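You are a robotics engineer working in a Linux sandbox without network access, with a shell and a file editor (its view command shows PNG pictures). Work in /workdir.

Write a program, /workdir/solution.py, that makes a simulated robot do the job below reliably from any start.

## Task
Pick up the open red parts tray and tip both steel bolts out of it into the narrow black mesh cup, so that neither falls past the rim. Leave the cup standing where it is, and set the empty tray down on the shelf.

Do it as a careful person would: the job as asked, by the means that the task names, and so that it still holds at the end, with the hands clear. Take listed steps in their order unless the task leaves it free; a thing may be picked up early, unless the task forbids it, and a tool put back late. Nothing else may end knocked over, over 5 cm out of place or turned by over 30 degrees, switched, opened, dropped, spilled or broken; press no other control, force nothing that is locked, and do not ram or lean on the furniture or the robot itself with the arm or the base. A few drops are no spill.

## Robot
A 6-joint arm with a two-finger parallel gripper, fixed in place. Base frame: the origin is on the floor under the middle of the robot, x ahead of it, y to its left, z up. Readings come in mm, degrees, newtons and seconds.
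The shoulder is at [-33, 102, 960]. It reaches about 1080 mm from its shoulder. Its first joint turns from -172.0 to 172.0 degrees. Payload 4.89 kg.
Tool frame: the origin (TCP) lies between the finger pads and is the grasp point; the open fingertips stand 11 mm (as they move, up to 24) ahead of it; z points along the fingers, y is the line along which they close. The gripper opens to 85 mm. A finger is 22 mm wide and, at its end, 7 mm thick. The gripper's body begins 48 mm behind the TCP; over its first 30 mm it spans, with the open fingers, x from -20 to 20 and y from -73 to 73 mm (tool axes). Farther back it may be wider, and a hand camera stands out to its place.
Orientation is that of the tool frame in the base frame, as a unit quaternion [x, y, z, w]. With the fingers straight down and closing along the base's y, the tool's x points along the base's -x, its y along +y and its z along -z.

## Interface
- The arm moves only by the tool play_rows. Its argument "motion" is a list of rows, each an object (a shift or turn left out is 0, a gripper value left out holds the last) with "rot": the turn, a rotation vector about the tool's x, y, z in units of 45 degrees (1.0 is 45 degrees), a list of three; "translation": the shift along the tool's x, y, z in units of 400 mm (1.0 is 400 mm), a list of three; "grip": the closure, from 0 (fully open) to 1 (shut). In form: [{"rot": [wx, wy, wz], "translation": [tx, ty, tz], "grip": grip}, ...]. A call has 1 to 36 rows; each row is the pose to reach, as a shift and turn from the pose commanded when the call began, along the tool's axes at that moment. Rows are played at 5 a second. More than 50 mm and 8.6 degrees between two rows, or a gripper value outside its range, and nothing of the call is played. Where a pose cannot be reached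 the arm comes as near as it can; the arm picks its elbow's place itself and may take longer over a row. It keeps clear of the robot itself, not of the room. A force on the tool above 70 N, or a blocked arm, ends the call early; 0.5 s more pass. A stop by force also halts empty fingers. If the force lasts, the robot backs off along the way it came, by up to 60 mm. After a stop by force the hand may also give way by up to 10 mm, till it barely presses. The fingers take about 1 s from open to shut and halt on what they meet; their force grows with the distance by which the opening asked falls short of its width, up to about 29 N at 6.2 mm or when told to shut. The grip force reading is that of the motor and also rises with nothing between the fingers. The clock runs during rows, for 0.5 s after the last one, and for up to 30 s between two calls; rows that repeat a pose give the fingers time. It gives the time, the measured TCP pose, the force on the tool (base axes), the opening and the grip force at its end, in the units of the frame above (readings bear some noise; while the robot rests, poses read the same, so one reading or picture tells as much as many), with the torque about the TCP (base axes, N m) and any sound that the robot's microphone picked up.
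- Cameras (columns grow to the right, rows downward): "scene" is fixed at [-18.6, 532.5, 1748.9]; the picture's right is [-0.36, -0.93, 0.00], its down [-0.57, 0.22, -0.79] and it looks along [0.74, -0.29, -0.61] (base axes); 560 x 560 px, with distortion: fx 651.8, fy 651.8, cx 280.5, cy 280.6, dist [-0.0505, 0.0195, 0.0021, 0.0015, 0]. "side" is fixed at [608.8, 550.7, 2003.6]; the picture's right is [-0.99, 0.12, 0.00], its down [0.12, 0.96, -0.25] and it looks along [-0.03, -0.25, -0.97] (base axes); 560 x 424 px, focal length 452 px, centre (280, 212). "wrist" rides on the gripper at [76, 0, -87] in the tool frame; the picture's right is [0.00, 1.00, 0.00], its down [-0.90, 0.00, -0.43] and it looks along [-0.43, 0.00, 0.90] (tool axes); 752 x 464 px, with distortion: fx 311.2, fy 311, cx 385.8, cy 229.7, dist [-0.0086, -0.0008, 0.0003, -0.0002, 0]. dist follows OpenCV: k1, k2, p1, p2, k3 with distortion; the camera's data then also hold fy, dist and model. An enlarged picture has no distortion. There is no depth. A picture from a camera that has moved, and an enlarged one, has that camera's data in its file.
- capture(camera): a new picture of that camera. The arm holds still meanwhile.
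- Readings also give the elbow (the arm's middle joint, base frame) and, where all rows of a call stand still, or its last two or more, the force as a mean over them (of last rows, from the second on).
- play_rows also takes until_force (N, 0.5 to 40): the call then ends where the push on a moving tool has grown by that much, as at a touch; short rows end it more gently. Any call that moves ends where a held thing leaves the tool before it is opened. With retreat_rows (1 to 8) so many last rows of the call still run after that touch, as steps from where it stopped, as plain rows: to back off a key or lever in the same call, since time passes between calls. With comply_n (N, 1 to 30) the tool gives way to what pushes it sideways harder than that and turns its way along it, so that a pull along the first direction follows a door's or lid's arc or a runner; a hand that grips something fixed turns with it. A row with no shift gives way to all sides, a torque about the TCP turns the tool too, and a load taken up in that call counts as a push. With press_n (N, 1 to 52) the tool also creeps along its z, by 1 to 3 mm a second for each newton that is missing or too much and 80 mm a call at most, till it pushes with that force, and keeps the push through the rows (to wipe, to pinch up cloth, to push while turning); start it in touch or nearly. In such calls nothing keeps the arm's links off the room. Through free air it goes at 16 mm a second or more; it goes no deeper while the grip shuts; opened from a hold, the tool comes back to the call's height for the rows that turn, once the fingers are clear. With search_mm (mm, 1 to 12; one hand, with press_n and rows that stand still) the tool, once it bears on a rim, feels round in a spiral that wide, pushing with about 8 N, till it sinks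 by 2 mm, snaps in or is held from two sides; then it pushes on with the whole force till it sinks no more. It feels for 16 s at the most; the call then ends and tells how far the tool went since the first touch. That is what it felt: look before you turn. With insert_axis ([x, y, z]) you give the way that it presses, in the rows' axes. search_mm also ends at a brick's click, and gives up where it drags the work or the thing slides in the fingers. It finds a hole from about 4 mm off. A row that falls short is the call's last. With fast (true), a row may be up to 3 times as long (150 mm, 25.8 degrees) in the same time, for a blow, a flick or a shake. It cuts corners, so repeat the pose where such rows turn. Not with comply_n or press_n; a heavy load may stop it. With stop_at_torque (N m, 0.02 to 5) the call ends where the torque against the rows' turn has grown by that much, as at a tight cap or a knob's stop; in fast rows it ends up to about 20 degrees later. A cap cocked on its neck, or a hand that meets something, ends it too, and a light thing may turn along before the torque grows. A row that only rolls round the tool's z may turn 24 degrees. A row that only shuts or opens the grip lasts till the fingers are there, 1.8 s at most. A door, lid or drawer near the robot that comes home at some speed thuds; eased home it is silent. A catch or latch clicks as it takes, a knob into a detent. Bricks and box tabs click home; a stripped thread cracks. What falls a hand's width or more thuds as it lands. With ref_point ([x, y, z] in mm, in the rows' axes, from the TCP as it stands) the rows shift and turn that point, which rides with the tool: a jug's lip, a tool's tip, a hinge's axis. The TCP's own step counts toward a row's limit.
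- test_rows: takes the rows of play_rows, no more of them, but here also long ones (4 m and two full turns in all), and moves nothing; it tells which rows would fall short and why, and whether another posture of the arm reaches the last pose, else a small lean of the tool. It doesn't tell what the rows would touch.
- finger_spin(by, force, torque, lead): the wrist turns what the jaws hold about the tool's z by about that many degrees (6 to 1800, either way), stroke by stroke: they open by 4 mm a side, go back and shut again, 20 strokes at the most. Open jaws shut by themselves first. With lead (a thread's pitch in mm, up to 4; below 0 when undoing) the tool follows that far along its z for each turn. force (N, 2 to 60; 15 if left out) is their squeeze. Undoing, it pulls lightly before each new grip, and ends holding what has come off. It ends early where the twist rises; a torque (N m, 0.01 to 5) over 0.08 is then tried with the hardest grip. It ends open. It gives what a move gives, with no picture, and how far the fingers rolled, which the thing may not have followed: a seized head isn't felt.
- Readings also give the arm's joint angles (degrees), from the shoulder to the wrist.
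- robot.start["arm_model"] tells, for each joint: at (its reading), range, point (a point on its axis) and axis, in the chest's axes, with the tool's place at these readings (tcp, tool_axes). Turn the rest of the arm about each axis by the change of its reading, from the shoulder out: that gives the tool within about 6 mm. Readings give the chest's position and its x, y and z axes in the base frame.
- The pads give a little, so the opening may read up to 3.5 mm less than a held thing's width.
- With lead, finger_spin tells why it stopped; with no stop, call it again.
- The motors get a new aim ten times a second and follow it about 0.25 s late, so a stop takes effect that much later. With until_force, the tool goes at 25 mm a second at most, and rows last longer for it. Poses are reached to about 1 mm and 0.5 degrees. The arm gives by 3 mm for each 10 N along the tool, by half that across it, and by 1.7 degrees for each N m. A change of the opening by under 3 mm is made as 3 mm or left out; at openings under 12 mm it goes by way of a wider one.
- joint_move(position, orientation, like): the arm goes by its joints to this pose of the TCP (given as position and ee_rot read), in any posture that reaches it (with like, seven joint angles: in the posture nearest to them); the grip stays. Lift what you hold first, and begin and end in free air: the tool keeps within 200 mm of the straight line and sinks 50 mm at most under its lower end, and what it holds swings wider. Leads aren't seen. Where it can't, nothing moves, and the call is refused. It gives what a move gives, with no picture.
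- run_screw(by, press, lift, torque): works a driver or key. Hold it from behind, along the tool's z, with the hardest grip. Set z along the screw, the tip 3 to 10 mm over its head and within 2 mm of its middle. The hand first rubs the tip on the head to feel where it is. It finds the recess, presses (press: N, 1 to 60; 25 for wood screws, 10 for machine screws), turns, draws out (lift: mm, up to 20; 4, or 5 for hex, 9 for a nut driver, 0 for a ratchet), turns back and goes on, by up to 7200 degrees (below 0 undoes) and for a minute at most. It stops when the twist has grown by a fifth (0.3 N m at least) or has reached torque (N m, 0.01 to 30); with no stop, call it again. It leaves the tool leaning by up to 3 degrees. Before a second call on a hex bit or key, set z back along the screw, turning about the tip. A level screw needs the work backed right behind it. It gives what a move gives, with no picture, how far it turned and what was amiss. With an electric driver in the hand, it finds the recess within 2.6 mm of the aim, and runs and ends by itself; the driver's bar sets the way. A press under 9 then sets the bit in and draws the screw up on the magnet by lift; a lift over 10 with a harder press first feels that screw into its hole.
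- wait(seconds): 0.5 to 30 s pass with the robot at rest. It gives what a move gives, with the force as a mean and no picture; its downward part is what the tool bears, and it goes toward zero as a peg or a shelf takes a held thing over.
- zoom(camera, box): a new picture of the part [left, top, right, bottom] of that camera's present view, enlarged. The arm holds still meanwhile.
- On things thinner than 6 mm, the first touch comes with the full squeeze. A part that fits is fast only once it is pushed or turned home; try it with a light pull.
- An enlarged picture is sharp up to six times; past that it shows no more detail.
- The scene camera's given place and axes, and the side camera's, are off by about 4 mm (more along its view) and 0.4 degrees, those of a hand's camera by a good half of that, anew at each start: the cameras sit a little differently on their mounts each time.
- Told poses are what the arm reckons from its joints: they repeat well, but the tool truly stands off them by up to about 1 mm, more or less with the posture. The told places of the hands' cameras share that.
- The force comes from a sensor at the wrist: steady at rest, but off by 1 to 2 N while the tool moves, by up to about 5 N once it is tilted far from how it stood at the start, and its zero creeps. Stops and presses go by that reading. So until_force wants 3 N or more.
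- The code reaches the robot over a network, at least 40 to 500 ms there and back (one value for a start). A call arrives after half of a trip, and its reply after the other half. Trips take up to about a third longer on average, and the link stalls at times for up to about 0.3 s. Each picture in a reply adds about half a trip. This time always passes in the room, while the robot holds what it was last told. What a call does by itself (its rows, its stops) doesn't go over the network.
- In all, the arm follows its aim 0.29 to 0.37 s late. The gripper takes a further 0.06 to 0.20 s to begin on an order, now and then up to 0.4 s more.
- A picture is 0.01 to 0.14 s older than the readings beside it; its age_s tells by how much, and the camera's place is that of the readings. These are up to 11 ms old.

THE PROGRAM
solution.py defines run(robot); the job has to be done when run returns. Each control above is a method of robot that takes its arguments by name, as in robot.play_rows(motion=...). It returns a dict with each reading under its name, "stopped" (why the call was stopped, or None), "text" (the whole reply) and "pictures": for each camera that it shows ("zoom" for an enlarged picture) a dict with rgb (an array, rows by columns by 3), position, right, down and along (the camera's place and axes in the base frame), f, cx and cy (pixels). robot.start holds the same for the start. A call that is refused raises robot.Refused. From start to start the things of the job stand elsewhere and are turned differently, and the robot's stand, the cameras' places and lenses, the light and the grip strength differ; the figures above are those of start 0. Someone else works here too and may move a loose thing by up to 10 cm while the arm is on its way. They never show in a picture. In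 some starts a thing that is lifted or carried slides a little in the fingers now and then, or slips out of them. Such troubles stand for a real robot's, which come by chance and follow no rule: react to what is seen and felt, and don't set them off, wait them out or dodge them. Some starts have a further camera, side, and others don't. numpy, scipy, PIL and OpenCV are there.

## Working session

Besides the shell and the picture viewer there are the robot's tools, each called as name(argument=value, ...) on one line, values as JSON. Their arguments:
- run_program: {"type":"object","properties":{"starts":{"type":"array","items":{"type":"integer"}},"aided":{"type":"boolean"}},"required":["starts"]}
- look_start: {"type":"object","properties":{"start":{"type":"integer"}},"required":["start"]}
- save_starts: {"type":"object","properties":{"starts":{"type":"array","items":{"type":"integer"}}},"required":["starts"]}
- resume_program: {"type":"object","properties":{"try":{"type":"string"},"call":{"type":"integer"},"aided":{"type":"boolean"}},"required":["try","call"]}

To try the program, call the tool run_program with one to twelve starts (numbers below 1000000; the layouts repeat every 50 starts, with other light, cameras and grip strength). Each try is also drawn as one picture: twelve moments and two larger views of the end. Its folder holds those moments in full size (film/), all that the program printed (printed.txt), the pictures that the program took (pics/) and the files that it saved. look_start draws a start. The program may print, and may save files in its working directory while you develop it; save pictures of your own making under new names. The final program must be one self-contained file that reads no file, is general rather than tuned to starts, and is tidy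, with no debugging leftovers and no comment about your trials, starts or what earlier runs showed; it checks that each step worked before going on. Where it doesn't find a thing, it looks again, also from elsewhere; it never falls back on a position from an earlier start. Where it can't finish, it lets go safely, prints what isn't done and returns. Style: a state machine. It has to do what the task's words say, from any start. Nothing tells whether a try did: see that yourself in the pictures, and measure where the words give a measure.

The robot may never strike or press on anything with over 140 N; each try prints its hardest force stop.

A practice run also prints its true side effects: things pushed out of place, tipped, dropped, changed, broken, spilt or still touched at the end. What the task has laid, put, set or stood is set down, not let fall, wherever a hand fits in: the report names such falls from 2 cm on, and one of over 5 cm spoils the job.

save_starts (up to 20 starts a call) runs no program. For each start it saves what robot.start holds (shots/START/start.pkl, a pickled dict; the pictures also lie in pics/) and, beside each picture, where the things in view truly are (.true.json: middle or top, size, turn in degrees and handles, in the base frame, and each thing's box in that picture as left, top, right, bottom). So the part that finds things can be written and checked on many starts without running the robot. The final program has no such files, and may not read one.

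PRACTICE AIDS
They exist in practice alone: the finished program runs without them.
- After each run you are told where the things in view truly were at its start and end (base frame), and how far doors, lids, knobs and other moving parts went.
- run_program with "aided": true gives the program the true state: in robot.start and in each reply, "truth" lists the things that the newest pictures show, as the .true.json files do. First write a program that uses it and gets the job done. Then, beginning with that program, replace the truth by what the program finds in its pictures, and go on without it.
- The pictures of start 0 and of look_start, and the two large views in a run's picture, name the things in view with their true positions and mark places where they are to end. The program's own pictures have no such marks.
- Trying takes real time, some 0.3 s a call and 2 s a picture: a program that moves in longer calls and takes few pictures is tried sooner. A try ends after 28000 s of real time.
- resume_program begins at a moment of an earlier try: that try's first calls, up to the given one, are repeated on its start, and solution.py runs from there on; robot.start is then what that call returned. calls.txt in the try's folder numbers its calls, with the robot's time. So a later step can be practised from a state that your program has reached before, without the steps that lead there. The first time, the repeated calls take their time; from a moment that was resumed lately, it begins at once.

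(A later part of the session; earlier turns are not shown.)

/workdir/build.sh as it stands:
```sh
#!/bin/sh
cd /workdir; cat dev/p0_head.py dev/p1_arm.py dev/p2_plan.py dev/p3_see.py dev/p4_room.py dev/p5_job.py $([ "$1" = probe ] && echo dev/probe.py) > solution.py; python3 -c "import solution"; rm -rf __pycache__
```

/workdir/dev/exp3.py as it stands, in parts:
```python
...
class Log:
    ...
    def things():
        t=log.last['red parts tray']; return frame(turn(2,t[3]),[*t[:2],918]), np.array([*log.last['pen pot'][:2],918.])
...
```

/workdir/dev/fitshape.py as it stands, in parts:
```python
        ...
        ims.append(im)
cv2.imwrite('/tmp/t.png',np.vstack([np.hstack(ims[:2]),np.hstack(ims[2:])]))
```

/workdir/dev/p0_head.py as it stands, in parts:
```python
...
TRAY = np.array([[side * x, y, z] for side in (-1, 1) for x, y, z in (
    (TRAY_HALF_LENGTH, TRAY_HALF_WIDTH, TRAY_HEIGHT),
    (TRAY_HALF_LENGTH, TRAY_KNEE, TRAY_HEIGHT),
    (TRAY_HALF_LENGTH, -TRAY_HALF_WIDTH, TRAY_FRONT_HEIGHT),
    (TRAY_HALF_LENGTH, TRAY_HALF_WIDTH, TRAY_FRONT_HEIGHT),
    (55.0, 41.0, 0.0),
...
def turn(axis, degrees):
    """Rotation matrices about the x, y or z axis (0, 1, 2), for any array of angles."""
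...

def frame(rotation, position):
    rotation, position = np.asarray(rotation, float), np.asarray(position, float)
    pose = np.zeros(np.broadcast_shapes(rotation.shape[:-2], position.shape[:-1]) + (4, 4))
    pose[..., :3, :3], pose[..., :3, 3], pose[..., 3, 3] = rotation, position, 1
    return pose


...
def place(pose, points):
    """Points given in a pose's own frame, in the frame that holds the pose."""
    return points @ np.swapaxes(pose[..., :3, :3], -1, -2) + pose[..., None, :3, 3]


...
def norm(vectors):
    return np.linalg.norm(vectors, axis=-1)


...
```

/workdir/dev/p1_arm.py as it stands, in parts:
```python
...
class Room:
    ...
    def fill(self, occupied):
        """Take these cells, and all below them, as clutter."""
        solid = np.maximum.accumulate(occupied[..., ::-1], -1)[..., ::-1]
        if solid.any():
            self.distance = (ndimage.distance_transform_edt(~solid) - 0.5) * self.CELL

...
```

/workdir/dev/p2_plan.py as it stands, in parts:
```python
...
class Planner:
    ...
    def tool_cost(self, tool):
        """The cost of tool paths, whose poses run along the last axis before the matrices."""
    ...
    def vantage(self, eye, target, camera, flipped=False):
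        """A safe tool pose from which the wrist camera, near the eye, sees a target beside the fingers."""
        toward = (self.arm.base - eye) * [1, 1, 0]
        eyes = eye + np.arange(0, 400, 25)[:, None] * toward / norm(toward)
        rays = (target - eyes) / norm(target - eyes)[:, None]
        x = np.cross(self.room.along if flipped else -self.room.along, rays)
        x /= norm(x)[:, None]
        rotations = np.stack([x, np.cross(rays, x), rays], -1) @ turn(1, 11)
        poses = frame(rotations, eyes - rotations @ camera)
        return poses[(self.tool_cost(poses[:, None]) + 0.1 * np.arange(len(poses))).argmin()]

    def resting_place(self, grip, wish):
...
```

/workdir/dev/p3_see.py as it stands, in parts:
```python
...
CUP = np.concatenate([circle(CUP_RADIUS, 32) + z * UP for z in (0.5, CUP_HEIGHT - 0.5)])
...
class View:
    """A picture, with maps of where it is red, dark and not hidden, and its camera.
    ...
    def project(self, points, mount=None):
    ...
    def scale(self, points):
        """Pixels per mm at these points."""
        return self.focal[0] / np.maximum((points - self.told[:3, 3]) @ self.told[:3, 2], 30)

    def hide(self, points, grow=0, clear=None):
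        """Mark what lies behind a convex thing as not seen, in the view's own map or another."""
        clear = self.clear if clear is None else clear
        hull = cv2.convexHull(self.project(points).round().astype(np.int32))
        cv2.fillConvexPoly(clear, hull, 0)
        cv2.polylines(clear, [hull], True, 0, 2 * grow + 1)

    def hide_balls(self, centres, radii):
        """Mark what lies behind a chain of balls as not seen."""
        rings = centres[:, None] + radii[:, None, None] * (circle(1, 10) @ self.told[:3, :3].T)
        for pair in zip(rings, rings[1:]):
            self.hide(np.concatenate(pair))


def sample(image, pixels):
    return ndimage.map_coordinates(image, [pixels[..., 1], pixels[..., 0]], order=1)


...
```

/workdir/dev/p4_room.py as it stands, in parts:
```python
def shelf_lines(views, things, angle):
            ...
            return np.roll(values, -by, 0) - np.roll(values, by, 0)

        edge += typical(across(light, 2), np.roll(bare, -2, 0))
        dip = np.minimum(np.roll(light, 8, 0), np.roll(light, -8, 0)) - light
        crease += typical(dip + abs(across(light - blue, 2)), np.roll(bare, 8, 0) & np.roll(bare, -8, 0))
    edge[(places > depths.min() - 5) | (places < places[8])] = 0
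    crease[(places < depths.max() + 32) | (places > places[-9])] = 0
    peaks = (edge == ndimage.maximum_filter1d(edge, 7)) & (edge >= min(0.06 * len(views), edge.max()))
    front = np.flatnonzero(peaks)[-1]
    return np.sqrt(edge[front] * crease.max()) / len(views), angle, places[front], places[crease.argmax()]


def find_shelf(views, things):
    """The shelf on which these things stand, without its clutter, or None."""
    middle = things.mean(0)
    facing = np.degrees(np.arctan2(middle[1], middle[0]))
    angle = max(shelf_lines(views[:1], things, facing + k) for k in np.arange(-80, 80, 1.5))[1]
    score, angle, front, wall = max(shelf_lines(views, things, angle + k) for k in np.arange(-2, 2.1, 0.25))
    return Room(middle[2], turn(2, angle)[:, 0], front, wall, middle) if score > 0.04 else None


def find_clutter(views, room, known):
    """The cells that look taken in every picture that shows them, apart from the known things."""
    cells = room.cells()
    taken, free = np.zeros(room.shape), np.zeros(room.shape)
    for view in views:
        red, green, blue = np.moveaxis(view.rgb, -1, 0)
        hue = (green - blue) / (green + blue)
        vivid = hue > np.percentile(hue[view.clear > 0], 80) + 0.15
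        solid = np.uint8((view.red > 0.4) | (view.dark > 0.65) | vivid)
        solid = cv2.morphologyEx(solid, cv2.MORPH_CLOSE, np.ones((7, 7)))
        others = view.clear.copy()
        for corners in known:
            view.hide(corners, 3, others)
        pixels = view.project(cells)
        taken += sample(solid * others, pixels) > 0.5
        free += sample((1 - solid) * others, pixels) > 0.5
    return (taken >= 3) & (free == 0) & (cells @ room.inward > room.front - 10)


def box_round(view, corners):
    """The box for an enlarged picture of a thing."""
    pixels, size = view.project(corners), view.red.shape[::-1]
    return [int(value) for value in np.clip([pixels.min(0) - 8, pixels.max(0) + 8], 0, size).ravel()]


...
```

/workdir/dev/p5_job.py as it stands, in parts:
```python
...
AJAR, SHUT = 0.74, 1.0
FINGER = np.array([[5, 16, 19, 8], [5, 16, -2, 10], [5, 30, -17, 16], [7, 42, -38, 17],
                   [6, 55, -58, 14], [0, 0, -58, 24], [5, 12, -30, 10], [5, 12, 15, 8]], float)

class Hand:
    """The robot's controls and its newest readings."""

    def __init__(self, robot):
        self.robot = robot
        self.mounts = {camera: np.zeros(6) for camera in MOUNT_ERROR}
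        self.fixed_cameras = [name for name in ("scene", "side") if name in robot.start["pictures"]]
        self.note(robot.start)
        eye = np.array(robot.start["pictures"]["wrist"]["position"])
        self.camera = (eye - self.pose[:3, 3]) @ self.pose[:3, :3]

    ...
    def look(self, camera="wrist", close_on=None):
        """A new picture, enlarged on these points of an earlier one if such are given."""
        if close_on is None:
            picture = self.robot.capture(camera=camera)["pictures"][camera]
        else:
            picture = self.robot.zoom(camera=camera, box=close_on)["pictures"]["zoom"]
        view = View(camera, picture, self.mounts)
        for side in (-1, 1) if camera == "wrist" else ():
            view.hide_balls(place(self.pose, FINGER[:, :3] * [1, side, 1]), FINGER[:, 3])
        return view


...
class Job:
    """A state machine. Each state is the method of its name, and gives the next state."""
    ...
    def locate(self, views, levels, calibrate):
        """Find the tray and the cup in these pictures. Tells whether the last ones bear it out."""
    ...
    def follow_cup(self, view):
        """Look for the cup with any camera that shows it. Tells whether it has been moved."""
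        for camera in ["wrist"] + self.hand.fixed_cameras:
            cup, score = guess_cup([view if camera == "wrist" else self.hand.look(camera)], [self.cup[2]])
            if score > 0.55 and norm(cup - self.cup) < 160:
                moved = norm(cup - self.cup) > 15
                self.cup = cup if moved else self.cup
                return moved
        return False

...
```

run_program(starts=[5], aided=true)

```text
start 5: the program ran to its end; ended at 481 s after 135 calls; force stops 0; side effects: none; picture: runs/010_start5/film.png
truly, at the start (base frame, mm): red parts tray middle [565.0, 491.0, 944.0], turned -136.0 degrees; pen pot middle [660.0, 342.0, 967.0], turned -167.0 degrees; medium hex bolt middle [566.0, 490.0, 929.0], turned -139.0 degrees; short hex bolt middle [538.0, 472.0, 929.0], turned 37.0 degrees
truly, at the end (base frame, mm): red parts tray middle [565.0, 491.0, 944.0], turned -136.0 degrees; pen pot middle [660.0, 342.0, 967.0], turned -167.0 degrees; medium hex bolt middle [566.0, 490.0, 929.0], turned -139.0 degrees; short hex bolt middle [538.0, 472.0, 929.0], turned 37.0 degrees; rivet set box middle [566.0, 643.0, 1018.0], turned -45.0 degrees; short hammer middle [423.0, 553.0, 935.0], turned -45.0 degrees; bit case snap lid middle [459.0, 650.0, 969.0], turned to -0.0 degrees (shut 0.0, open 100.0); red bit case middle [460.0, 652.0, 941.0], turned -45.0 degrees; hand wheel middle [523.0, 255.0, 835.0], turned to 0.0 degrees (shut 0.0, open 360.0); long measuring tape middle [318.0, 679.0, 950.0], turned 35.0 degrees
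truly, parts that move: bit case snap lid turns from 0 (shut) to 100 (open) degrees: -0 at the start, -0 to -0 on the way, -0 at the end; hand wheel turns from 0 (shut) to 360 (open) degrees: 0 at the start, 0 to 0 on the way, 0 at the end
no safe way to pour was found; next: survey
no safe way to pour was found; next: survey
no safe way to pour was found; next: survey
plan 2.8 -1 -1 b260 at[56.2  2. ] z[-0.  -0.8 -0.6] cam0.8
the tray or the cup has been moved; next: release
no safe way to pour was found; next: survey
no safe way to pour was found; next: survey
plan 2.8 -1 -1 b260 at[56.2  4. ] z[-0.  -0.6 -0.8] cam0.6
the tray or the cup has been moved; next: release
Not finished: the tray or the cup has been moved; the bolts have not been poured.
```

```bash
cd /workdir; head -16 runs/010_start5/log.txt | cut -c1-230; cat > dev/data.py <<'E'
import pickle,glob,time,sys,types
np.set_printoptions(suppress=True,linewidth=200,precision=1)
def pose_of(r): return frame(Rotation.from_quat(r['ee_rot']).as_matrix(), r['position'])
def load(run): return pickle.load(open(glob.glob('/workdir/runs/'+run)[0]+'/shots.pkl','rb'))
def view_of(shot,mounts):
    tag,cam,r=shot; v=View('wrist' if cam=='zoom' else cam,r['pictures'][cam],mounts); T=pose_of(r)
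    for side in (-1,1) if cam in('wrist','zoom') else (): v.hide_balls(place(T,FINGER[:,:3]*[1,side,1]),FINGER[:,3])
    return v
def fake(S):
    job=Job(types.SimpleNamespace(start=S[0][2])); return job
def resurvey(S,k=0):
    job=fake(S); V=[view_of(s,job.hand.mounts) for s in S if s[0]=='survey'][6*k:6*k+6]
    ok=job.locate(V,918+np.arange(-32,33,8),True); job.room=find_shelf(V[::-1],np.array([job.tray[:3,3],job.cup]))
    occ=find_clutter(V,job.room,[place(job.tray,TRAY),CUP+job.cup]); job.room.fill(occ); return job,V,occ,ok
def heightmap(job,occ,text):
    room=job.room; H=np.where(occ.any(-1),occ.shape[2]-occ[...,::-1].argmax(-1),0)*6
    im=cv2.applyColorMap(np.uint8(np.clip(H.T[::-1]/260*255,0,255)),cv2.COLORMAP_TURBO); im=cv2.resize(im,None,fx=3,fy=3,interpolation=0)
    for c in (place(job.tray,TRAY),CUP+job.cup):
        u=((c@room.axes.T-room.corner)/6*3)[:,:2]; u[:,1]=im.shape[0]-u[:,1]; cv2.polylines(im,[cv2.convexHull(u.astype(np.int32))],True,(255,255,255))
    cv2.putText(im,text,(560,180),0,.5,(255,255,255)); return cv2.resize(im,(699,192))
def shown(v):
    im=np.uint8(np.clip(v.rgb[...,::-1]-4,0,255)).copy(); im[...,0]=np.where(v.clear>0,im[...,0],im[...,0]//2+60); return im
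def grid(ims,nc,out='/tmp/t.png'):
    ims=list(ims)
    while len(ims)%nc: ims.append(ims[0]*0)
    cv2.imwrite(out,np.vstack([np.hstack(ims[k:k+nc]) for k in range(0,len(ims),nc)]))
E
cat > dev/env.py <<'E'
exec(''.join(open(f'/workdir/dev/{n}.py').read() for n in ('p0_head','p1_arm','p2_plan','p3_see','p4_room','p5_job','data')))
E
cat > /tmp/b.py <<'E'
exec(open('/workdir/dev/env.py').read())
S=load('010_start5'); job,V,occ,ok=resurvey(S)
A=[view_of(s,job.hand.mounts) for s in S if s[0]=='approach']
ims=[cv2.resize(shown(v),(466,288),interpolation=3) for v in V+A[:3]]
while len(ims)<9: ims.append(ims[0]*0)
top=np.vstack([np.hstack(ims[k:k+3]) for k in (0,3,6)])
job2,V2,occ2,ok=resurvey(S,3)
cv2.imwrite('/tmp/t.png',np.vstack([top,np.hstack([heightmap(job,occ,'0'),heightmap(job2,occ2,'3')])]))
E
python3 /tmp/b.py
```

```text
find t=0.0 w=85.1 ff=0.0 cup [648. 332. 920.]
overview t=13.5 w=21.6 ff=0.0 cup [657.  338.5 917.2] tray [561.  487.4 917.2] -136.1 | ERR tray [-4.  -3.6 -0.6] cup [-3.  -3.5 -0.8]
survey t=74.7 w=21.6 ff=0.1 cup [659.  342.3 917.5] tray [563.2 491.  917.5] -136.0 room 47.0 528 892 mount [-0.6  2.8  3.2  0.   0.4 -0.2] | ERR tray [-1.8  0.  -0.3] cup [-1.   0.3 -0.5]
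plan t=74.7 w=21.6 ff=0.1 cup [659.  342.3 917.5] tray [563.2 491.  917.5] -136.0 | ERR tray [-1.8  0.  -0.3] cup [-1.   0.3 -0.5]
survey t=137.5 w=21.6 ff=0.1 cup [658.9 342.6 917.4] tray [563.1 491.3 917.4] -136.1 room 47.3 491 891 mount [-1.   2.1  2.5 -0.   0.4 -0.1] | ERR tray [-1.9  0.3 -0.4] cup [-1.1  0.6 -0.6]
plan t=137.5 w=21.6 ff=0.1 cup [658.9 342.6 917.4] tray [563.1 491.3 917.4] -136.1 | ERR tray [-1.9  0.3 -0.4] cup [-1.1  0.6 -0.6]
survey t=199.8 w=21.6 ff=0.0 cup [658.8 342.5 917.5] tray [563.2 491.5 917.5] -136.2 room 47.1 470 896 mount [-0.4  1.7  2.6 -0.1  0.3 -0. ] | ERR tray [-1.8  0.5 -0.3] cup [-1.2  0.5 -0.5]
plan t=199.8 w=21.6 ff=0.0 cup [658.8 342.5 917.5] tray [563.2 491.5 917.5] -136.2 | ERR tray [-1.8  0.5 -0.3] cup [-1.2  0.5 -0.5]
survey t=262.3 w=21.6 ff=0.1 cup [658.9 342.4 918.1] tray [563.1 491.3 918.1] -136.2 room 47.1 466 894 mount [-0.8  2.2  1.9 -0.1  0.4 -0. ] | ERR tray [-1.9  0.3  0.3] cup [-1.1  0.4  0.1]
plan t=262.3 w=21.6 ff=0.1 cup [658.9 342.4 918.1] tray [563.1 491.3 918.1] -136.2 plan 2.8 -1 -1 b260 at[56.2  2. ] z[-0.  -0.8 -0.6] cam0.8 | ERR tray [-1.9  0.3  0.3] cup [-1.1  0.4  0.1]
approach t=276.2 w=21.6 ff=0.1 cup [648.  332.  918.1] tray [564.5 490.6 918.1] -136.4 | ERR tray [-0.5 -0.4  0.3] cup [-12.  -10.    0.1]
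release t=279.9 w=21.6 ff=0.0 cup [648.  332.  918.1] tray [564.5 490.6 918.1] -136.4 | ERR tray [-0.5 -0.4  0.3] cup [-12.  -10.    0.1]
survey t=338.2 w=21.6 ff=0.0 cup [658.9 342.7 917.6] tray [562.9 491.5 917.6] -136.1 room 47.3 463 893 mount [-1.2  2.3  2.4 -0.   0.4 -0.1] | ERR tray [-2.1  0.5 -0.2] cup [-1.1  0.7 -0.4]
plan t=338.2 w=21.6 ff=0.0 cup [658.9 342.7 917.6] tray [562.9 491.5 917.6] -136.1 | ERR tray [-2.1  0.5 -0.2] cup [-1.1  0.7 -0.4]
survey t=400.1 w=21.6 ff=0.0 cup [658.7 342.7 918. ] tray [562.8 491.3 918. ] -136.1 room 47.3 460 892 mount [-0.8  2.5  2.  -0.   0.4 -0.1] | ERR tray [-2.2  0.3  0.2] cup [-1.3  0.7  0. ]
plan t=400.1 w=21.6 ff=0.0 cup [658.7 342.7 918. ] tray [562.8 491.3 918. ] -136.1 | ERR tray [-2.2  0.3  0.2] cup [-1.3  0.7  0. ]
```

View /tmp/t.png

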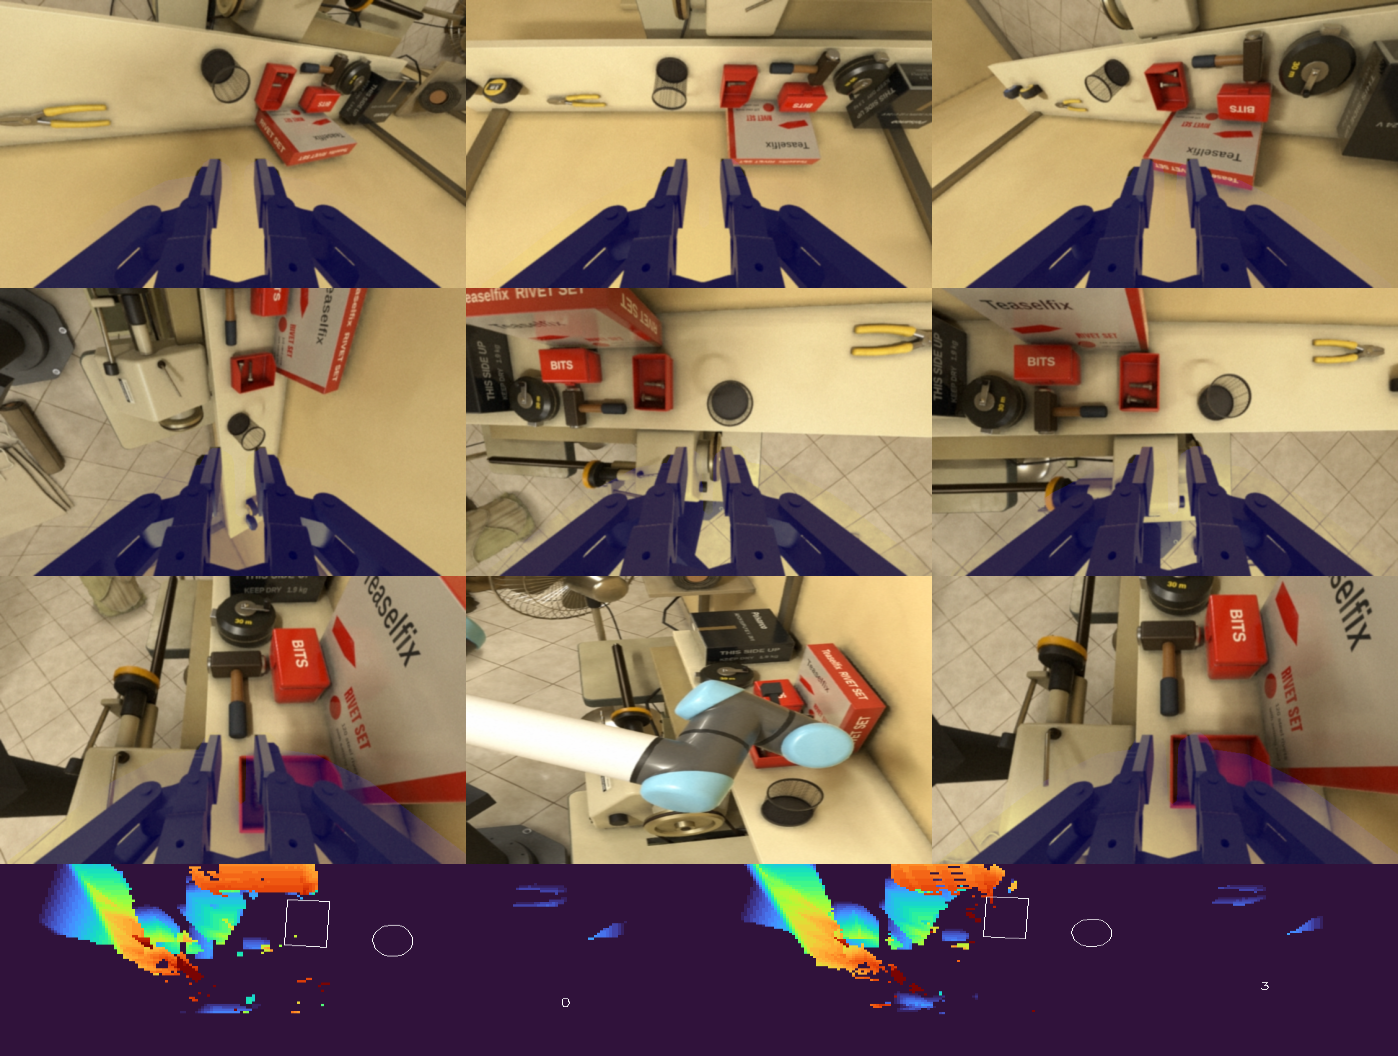

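```bash
cd /workdir; python3 - <<'E'
s=open('dev/p4_room.py').read()
s=s.replace('''    front = np.flatnonzero(peaks)[-1]
    return np.sqrt(edge[front] * crease.max()) / len(views), angle, places[front], places[crease.argmax()]
''','''    score = np.sqrt(np.minimum(edge.max(), 0.2 * len(views)) * crease.max()) / len(views)
    return score, angle, places[peaks][-1], places[crease.argmax()]
''')
s=s.replace("np.arange(-2, 2.1, 0.25)","np.arange(-3, 3.1, 0.3)")
a=s.index("def find_clutter"); b=s.index("def box_round")
s=s[:a]+'''def find_clutter(views, room, known):
    """The cells that look taken in every picture that shows them, apart from the known things."""
    cells = room.cells()
    taken, free = np.zeros(room.shape), np.zeros(room.shape, bool)
    for view in views:
        _, green, blue = np.moveaxis(view.rgb, -1, 0)
        hue = (green - blue) / (green + blue)
        vivid = hue > np.percentile(hue[view.clear > 0], 80) + 0.15
        solid = np.uint8((view.red > 0.4) | (view.dark > 0.65) | vivid)
        solid = cv2.morphologyEx(solid, cv2.MORPH_CLOSE, np.ones((7, 7)))
        pixels = view.project(cells)
        seen, looks_solid = sample(view.clear, pixels) > 0.99, sample(np.float32(solid), pixels) > 0.5
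        for corners in known:
            covers = sample(view.outline(corners, 2), pixels) > 0.5
            seen &= ~covers | (view.scale(cells) > view.scale(corners.mean(0)))
            looks_solid &= ~covers
        taken += seen & looks_solid
        free |= seen & ~looks_solid
    clutter = (taken >= 3) & ~free & (cells @ room.inward > room.front - 10)
    labels, _ = ndimage.label(clutter, np.ones((3, 3, 3)))
    return clutter & (np.bincount(labels.ravel())[labels] >= 25)


'''+s[b:]
open('dev/p4_room.py','w').write(s)
s=open('dev/p3_see.py').read()
a=s.index("    def hide(self"); b=s.index("def sample(")
s=s[:a]+'''    def outline(self, corners, grow):
        """A map of what a convex thing covers, grown by so many pixels."""
        covered = np.zeros_like(self.clear)
        hull = cv2.convexHull(self.project(corners).round().astype(np.int32))
        return cv2.polylines(cv2.fillConvexPoly(covered, hull, 1), [hull], True, 1, 2 * grow + 1)

    def hide(self, corners, grow):
        """Mark what lies behind a convex thing as not seen."""
        self.clear *= 1 - self.outline(corners, grow)


'''+s[b:]
open('dev/p3_see.py','w').write(s)
s=open('dev/p5_job.py').read()
a=s.index("FINGER = "); b=s.index("class Hand")
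s=s[:a]+'''

def gripper_parts(width):
    """Convex parts, in the tool's frame, that cover the gripper as its own camera sees it."""
    pad = width / 2
    parts = (([-11, 11], [(pad, 24), (pad + 7, 24), (pad, -18), (pad + 11, -18)]),
             ([-14, 14], [(pad + 5, -3), (pad + 15, -3), (pad + 5, -50), (pad + 15, -50)]),
             ([-19, 19], [(pad + 8, -16), (pad + 27, -16), (62, -52), (10, -52)]),
             ([-20, 20], [(0, -46), (62, -46), (0, -65), (62, -65)]))
    return [np.array([(x, side * y, z) for x in depths for y, z in outline])
            for side in (-1, 1) for depths, outline in parts]


'''+s[b:]
s=s.replace('''        for side in (-1, 1) if camera == "wrist" else ():
            view.hide_balls(place(self.pose, FINGER[:, :3] * [1, side, 1]), FINGER[:, 3])
''','''        for part in gripper_parts(self.width) if camera == "wrist" else ():
            view.hide(place(self.pose, part), 5)
''')
s=s.replace('moved = norm(cup - self.cup) > 15','moved = norm(cup - self.cup) > (12 if camera == "wrist" else 28)')
open('dev/p5_job.py','w').write(s)
s=open('dev/data.py').read()
s=s.replace("    for side in (-1,1) if cam in('wrist','zoom') else (): v.hide_balls(place(T,FINGER[:,:3]*[1,side,1]),FINGER[:,3])","    for part in gripper_parts(r['width']) if cam in('wrist','zoom') else (): v.hide(place(T,part),5)")
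open('dev/data.py','w').write(s)
s=open('dev/p2_plan.py').read()
s=s.replace('''        rotations = np.stack([x, np.cross(rays, x), rays], -1) @ turn(1, 11)
        poses = frame(rotations, eyes - rotations @ camera)
        return poses[(self.tool_cost(poses[:, None]) + 0.1 * np.arange(len(poses))).argmin()]
''','''        rolls = np.array([0, -20, 20, -40, 40])[:, None]
        rotations = np.stack([x, np.cross(rays, x), rays], -1) @ turn(2, rolls) @ turn(1, 11)
        poses = frame(rotations, eyes - rotations @ camera)
        costs = self.tool_cost(poses[:, :, None]) + norm(eyes - eye) / 250 + abs(rolls) / 100
        return poses[np.unravel_index(costs.argmin(), costs.shape)]
''')
open('dev/p2_plan.py','w').write(s)
E
cat > /tmp/b.py <<'E'
exec(open('/workdir/dev/env.py').read())
S=load('010_start5'); job,V,occ,ok=resurvey(S); print(job.room.inward*100,job.room.front,job.room.wall)
S2=load('009_start4'); h=[view_of(s,job.hand.mounts) for s in S2 if s[0]=='entry' and s[1]=='wrist'][0]
def edge(v):
    im=np.uint8(np.clip((v.rgb[...,::-1]/255)**0.6*255,0,255)).copy(); cv2.drawContours(im,cv2.findContours(np.uint8(v.clear<0.5),cv2.RETR_LIST,1)[0],-1,(255,255,0)); return cv2.resize(im[230:],(699,218))
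job2,V2,occ2,ok=resurvey(S,3); print(job2.room.inward*100,job2.room.front,job2.room.wall)
cv2.imwrite('/tmp/t.png',np.vstack([np.hstack([edge(V[1]),edge(h)]),np.hstack([heightmap(job,occ,'0'),heightmap(job2,occ2,'3')])]))
E
python3 /tmp/b.py
```

```text
[70.1 71.3  0. ] 634.0990620791811 898.0990620791811
[69.7 71.7  0. ] 634.8606318575117 900.8606318575117
```

View /tmp/t.png

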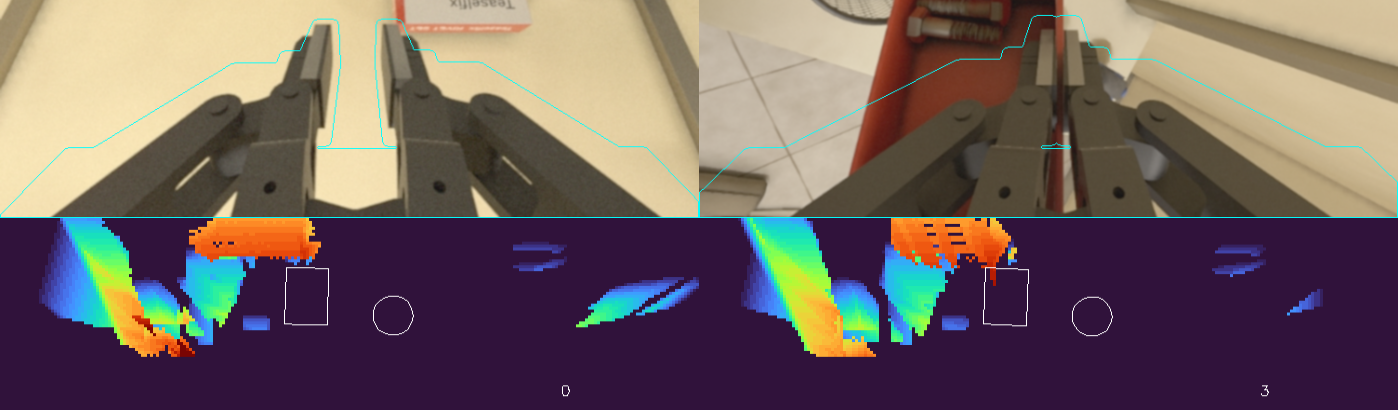

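```bash
cd /workdir; python3 - <<'E'
s=open('dev/p5_job.py').read()
a=s.index("    parts = (("); b=s.index("    return [np.array([(x, side")
s=s[:a]+'''    parts = (([-11, 11], [(pad, 22), (pad + 7, 22), (pad, -18), (pad + 11, -18)]),
             ([-13, 13], [(pad + 3, -8), (pad + 14, -8), (pad + 3, -62), (pad + 20, -62)]),
             ([-14, 14], [(pad + 8, -20), (pad + 27, -20), (58, -62), (20, -62)]),
             ([-16, 16], [(0, -58), (58, -58), (0, -70), (58, -70)]))
'''+s[b:]
open('dev/p5_job.py','w').write(s)
E
python3 /tmp/b.py; ./build.sh probe
```

```text
[70.1 71.3  0. ] 634.0942229022088 898.0942229022088
[70.8 70.6  0. ] 638.4471367564444 904.4471367564444
```

View /tmp/t.png

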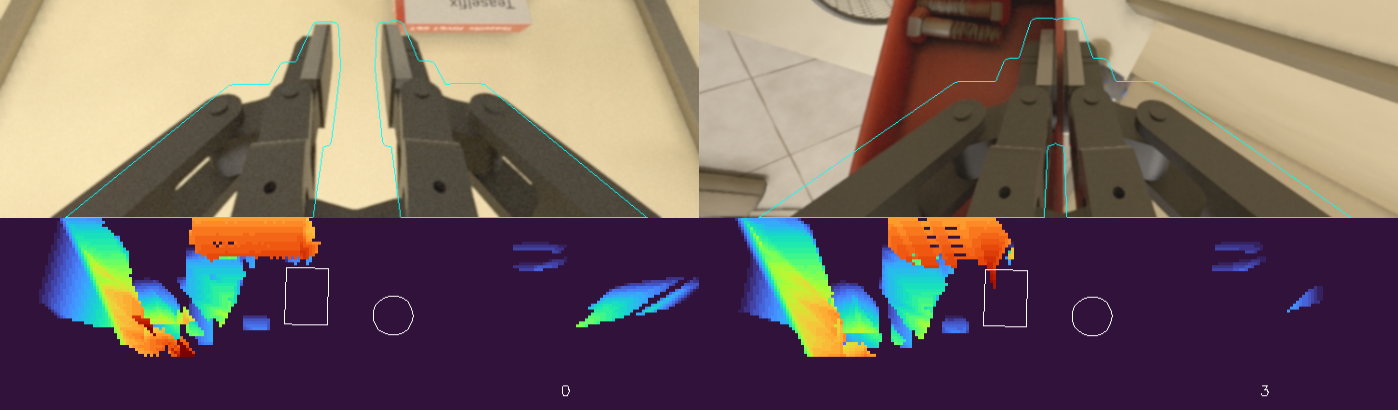

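run_program(starts=[5,7], aided=true)

```text
start 5: the program ran to its end; ended at 199 s after 57 calls; force stops 0; side effects: none; picture: runs/011_start5/film.png
truly, at the start (base frame, mm): red parts tray middle [565.0, 491.0, 944.0], turned -136.0 degrees; pen pot middle [660.0, 342.0, 967.0], turned -167.0 degrees; medium hex bolt middle [566.0, 490.0, 929.0], turned -139.0 degrees; short hex bolt middle [538.0, 472.0, 929.0], turned 37.0 degrees
truly, at the end (base frame, mm): red parts tray middle [565.0, 492.0, 944.0], turned -137.0 degrees; pen pot middle [659.0, 337.0, 967.0], turned -167.0 degrees; medium hex bolt middle [667.0, 338.0, 936.0], turned 74.0 degrees; short hex bolt middle [652.0, 338.0, 929.0], turned -41.0 degrees; rivet set box middle [566.0, 643.0, 1018.0], turned -45.0 degrees; short hammer middle [423.0, 553.0, 935.0], turned -45.0 degrees; bit case snap lid middle [459.0, 650.0, 969.0], turned to -0.0 degrees (shut 0.0, open 100.0); red bit case middle [460.0, 652.0, 941.0], turned -45.0 degrees; long measuring tape middle [318.0, 679.0, 950.0], turned 35.0 degrees; hand wheel middle [523.0, 255.0, 835.0], turned to 0.0 degrees (shut 0.0, open 360.0)
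truly, parts that move: bit case snap lid turns from 0 (shut) to 100 (open) degrees: -0 at the start, -0 to -0 on the way, -0 at the end; hand wheel turns from 0 (shut) to 360 (open) degrees: 0 at the start, 0 to 0 on the way, 0 at the end
plan 0.2 -1 1 b300 at[56.2 10.5] z[ 0.   0.3 -1. ] cam0.3
Done: the tray stands empty on the shelf and the cup is in its place.

start 7: the program ran to its end; ended at 234 s after 70 calls; force stops 0; side effects: none; picture: runs/011_start7/film.png
truly, at the start (base frame, mm): red parts tray middle [700.0, 417.0, 944.0], turned -134.0 degrees; pen pot middle [834.0, 321.0, 967.0], turned -147.0 degrees; medium hex bolt middle [701.0, 416.0, 929.0], turned -137.0 degrees; short hex bolt middle [673.0, 397.0, 929.0], turned 39.0 degrees
truly, at the end (base frame, mm): red parts tray middle [709.0, 409.0, 944.0], turned -140.0 degrees; pen pot middle [833.0, 321.0, 967.0], turned -148.0 degrees; medium hex bolt middle [815.0, 330.0, 944.0], turned -164.0 degrees; short hex bolt middle [828.0, 341.0, 946.0], turned -87.0 degrees; rivet set box middle [637.0, 643.0, 1018.0], turned -45.0 degrees; hand wheel middle [594.0, 255.0, 835.0], turned to 0.0 degrees (shut 0.0, open 360.0); short hammer middle [494.0, 553.0, 935.0], turned -45.0 degrees; bit case snap lid middle [530.0, 650.0, 969.0], turned to -0.0 degrees (shut 0.0, open 100.0); red bit case middle [531.0, 652.0, 941.0], turned -45.0 degrees
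truly, parts that move: bit case snap lid turns from 0 (shut) to 100 (open) degrees: -0 at the start, -0 to -0 on the way, -0 at the end; hand wheel turns from 0 (shut) to 360 (open) degrees: 0 at the start, 0 to 0 on the way, 0 at the end
plan 0.3 -1 -1 b130 at[ 0.  41.1] z[-0.8  0.  -0.6] cam0.8
Done: the tray stands empty on the shelf and the cup is in its place.
```

```bash
cd /workdir; sed -i 's/(pad + 27, -20), (58, -62), (20, -62)/(pad + 27, -20), (62, -62), (20, -62)/; s/(\[-16, 16\], \[(0, -58), (58, -58), (0, -70), (58, -70)\])/([-19, 19], [(0, -54), (52, -54), (0, -70), (52, -70)])/' dev/p5_job.py; cat > /tmp/lg.sh <<'E'
for r in "$@"; do echo $r; sed -E 's/ cup \[[^]]*\] tray \[[^]]*\] [-0-9.]+//; s/  +/ /g' /workdir/runs/$r/log.txt | cut -c1-190; done
E
sh /tmp/lg.sh 011_start7 011_start5; cat > /tmp/b.py <<'E'
exec(open('/workdir/dev/env.py').read())
ims=[];H=[]
for run in ('011_start5','011_start7'):
    S=load(run)
    ims+=[cv2.resize(s[2]['pictures']['zoom']['rgb'][...,::-1],(349,349)) for s in S if s[1]=='zoom'][:2]
    job,V,occ,ok=resurvey(S); H.append(heightmap(job,occ,run)[:,:698])
cv2.imwrite('/tmp/t.png',np.vstack([np.hstack(ims),np.hstack(H)]))
E
python3 /tmp/b.py
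```

```text
011_start7
find t=0.0 w=85.2 ff=0.0 cup [840. 324. 920.]
overview t=13.0 w=22.4 ff=0.0 | ERR tray [3. 0.6 1.1] cup [ 3.9 -0.6 0.9]
survey t=79.3 w=22.4 ff=0.1 room 44.9 689 951 mount [ 1.2 0.2 -1.1 0.2 0. -0.2] | ERR tray [1.1 0.1 0.6] cup [ 1.7 -1.2 0.4]
plan t=79.3 w=22.4 ff=0.1 plan 0.3 -1 -1 b130 at[ 0. 41.1] z[-0.8 0. -0.6] cam0.8 | ERR tray [1.1 0.1 0.6] cup [ 1.7 -1.2 0.4]
approach t=104.8 w=22.4 ff=0.0 | ERR tray [ 0.5 -2.1 0.5] cup [ 1.7 -1.2 0.4]
grasp t=106.8 w=3.2 ff=37.4 | ERR tray [-1.1 -0.9 0.6] cup [ 1.7 -1.2 0.4]
lift t=108.8 w=3.2 ff=36.9 drift [-0.1 -2.2 2.3 0.9 -0.1 0.3] | ERR tray [-0.2 -3.2 1.5] cup [ 1.7 -1.2 0.4]
carry t=119.5 w=3.2 ff=37.2 | ERR tray [-1.7 1.4 3.6] cup [ 1.7 -1.2 0.4]
aim t=119.5 w=3.2 ff=37.2 drift [ 2.9 -2.1 1.2 0.4 -2.6 -0. ] | ERR tray [-0.3 -0.9 2.7] cup [ 1.7 -1.2 0.4]
pour t=129.2 w=3.2 ff=37.3 | ERR tray [ 0.1 -0.6 3.2] cup [ 2.7 -1.2 0.4]
retrace t=135.0 w=3.2 ff=37.1 | ERR tray [-0.8 -3. 0.3] cup [ 2.7 -1.2 0.4]
stopped in set_down 137.3 stopped in row 7: the held thing left the tool; the commanded pose is 
stopped in set_down 139.3 stopped in row 7: the force on the tool changed by as much as was aske
set_down t=139.3 w=0.0 ff=30.6 drift [ 2. -2.2 0.5 0.3 -3.2 -0.4] | ERR tray [ 1.4 2.5 26.9] cup [ 2.7 -1.2 0.4]
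release t=143.2 w=22.0 ff=0.0 | ERR tray [-8.5 5.9 0.5] cup [ 2.7 -1.2 0.4]
survey t=207.4 w=22.0 ff=0.1 room 45.1 689 951 mount [ 0.7 0.8 -0.7 0.3 0.1 -0.2] | ERR tray [ 1.7 -0.8 0.3] cup [ 2.7 -1. 0.1]
inspect t=233.8 w=22.0 ff=0.0 | ERR tray [ 1.3 -0.6 0.1] cup [ 1.9 -1.3 0.7]
011_start5
find t=0.0 w=85.1 ff=0.0 cup [648. 332. 920.]
overview t=13.8 w=21.6 ff=0.0 | ERR tray [-3.8 -3.6 -0.8] cup [-2.7 -3.6 -1. ]
survey t=88.2 w=21.6 ff=0.1 room 45.2 635 899 mount [ 1. 1. 3.4 -0.1 0.2 -0.1] | ERR tray [-1.4 0.4 -0.4] cup [-1.1 0.3 -0.6]
plan t=88.2 w=21.6 ff=0.1 plan 0.2 -1 1 b300 at[56.2 10.5] z[ 0. 0.3 -1. ] cam0.3 | ERR tray [-1.4 0.4 -0.4] cup [-1.1 0.3 -0.6]
approach t=122.0 w=21.6 ff=0.0 | ERR tray [-0.7 -0.1 -0.3] cup [-1.1 0.3 -0.6]
grasp t=124.0 w=3.2 ff=22.5 | ERR tray [-0.7 0.9 -0.1] cup [-1.1 0.3 -0.6]
lift t=126.1 w=3.2 ff=22.3 drift [ 0.1 -0.7 1. 0.7 -0.3 0.2] | ERR tray [-0.9 -0.4 0.1] cup [-1.1 0.3 -0.6]
carry t=137.1 w=3.2 ff=22.7 | ERR tray [-0.9 -0.1 1.3] cup [-1.1 0.3 -0.6]
aim t=137.1 w=3.2 ff=22.7 drift [-1.1 -0.9 0.4 0.6 -0.2 0.2] | ERR tray [-1.8 -0.6 0.4] cup [-1.3 1.5 -0.6]
heard thud in pour 145.7
pour t=152.3 w=3.2 ff=22.3 | ERR tray [-1.5 -0.1 -0.2] cup [-0.3 6.5 -0.6]
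retrace t=158.4 w=3.2 ff=22.4 | ERR tray [-0.4 -1.4 -0.5] cup [-0.3 6.5 -0.6]
stopped in set_down 165.3 stopped in row 13: the force on the tool changed by as much as was ask
set_down t=165.3 w=3.2 ff=22.8 drift [-1.4 -1.3 1.5 0.7 -0.1 0.6] | ERR tray [-1.5 -0.9 0.4] cup [-0.3 6.5 -0.6]
release t=169.6 w=22.0 ff=0.0 | ERR tray [-0.7 -1.1 -0.3] cup [-0.3 6.5 -0.6]
inspect t=198.5 w=22.0 ff=0.0 | ERR tray [-1.4 1.1 -0.7] cup [-1.1 0.6 -0. ]
```

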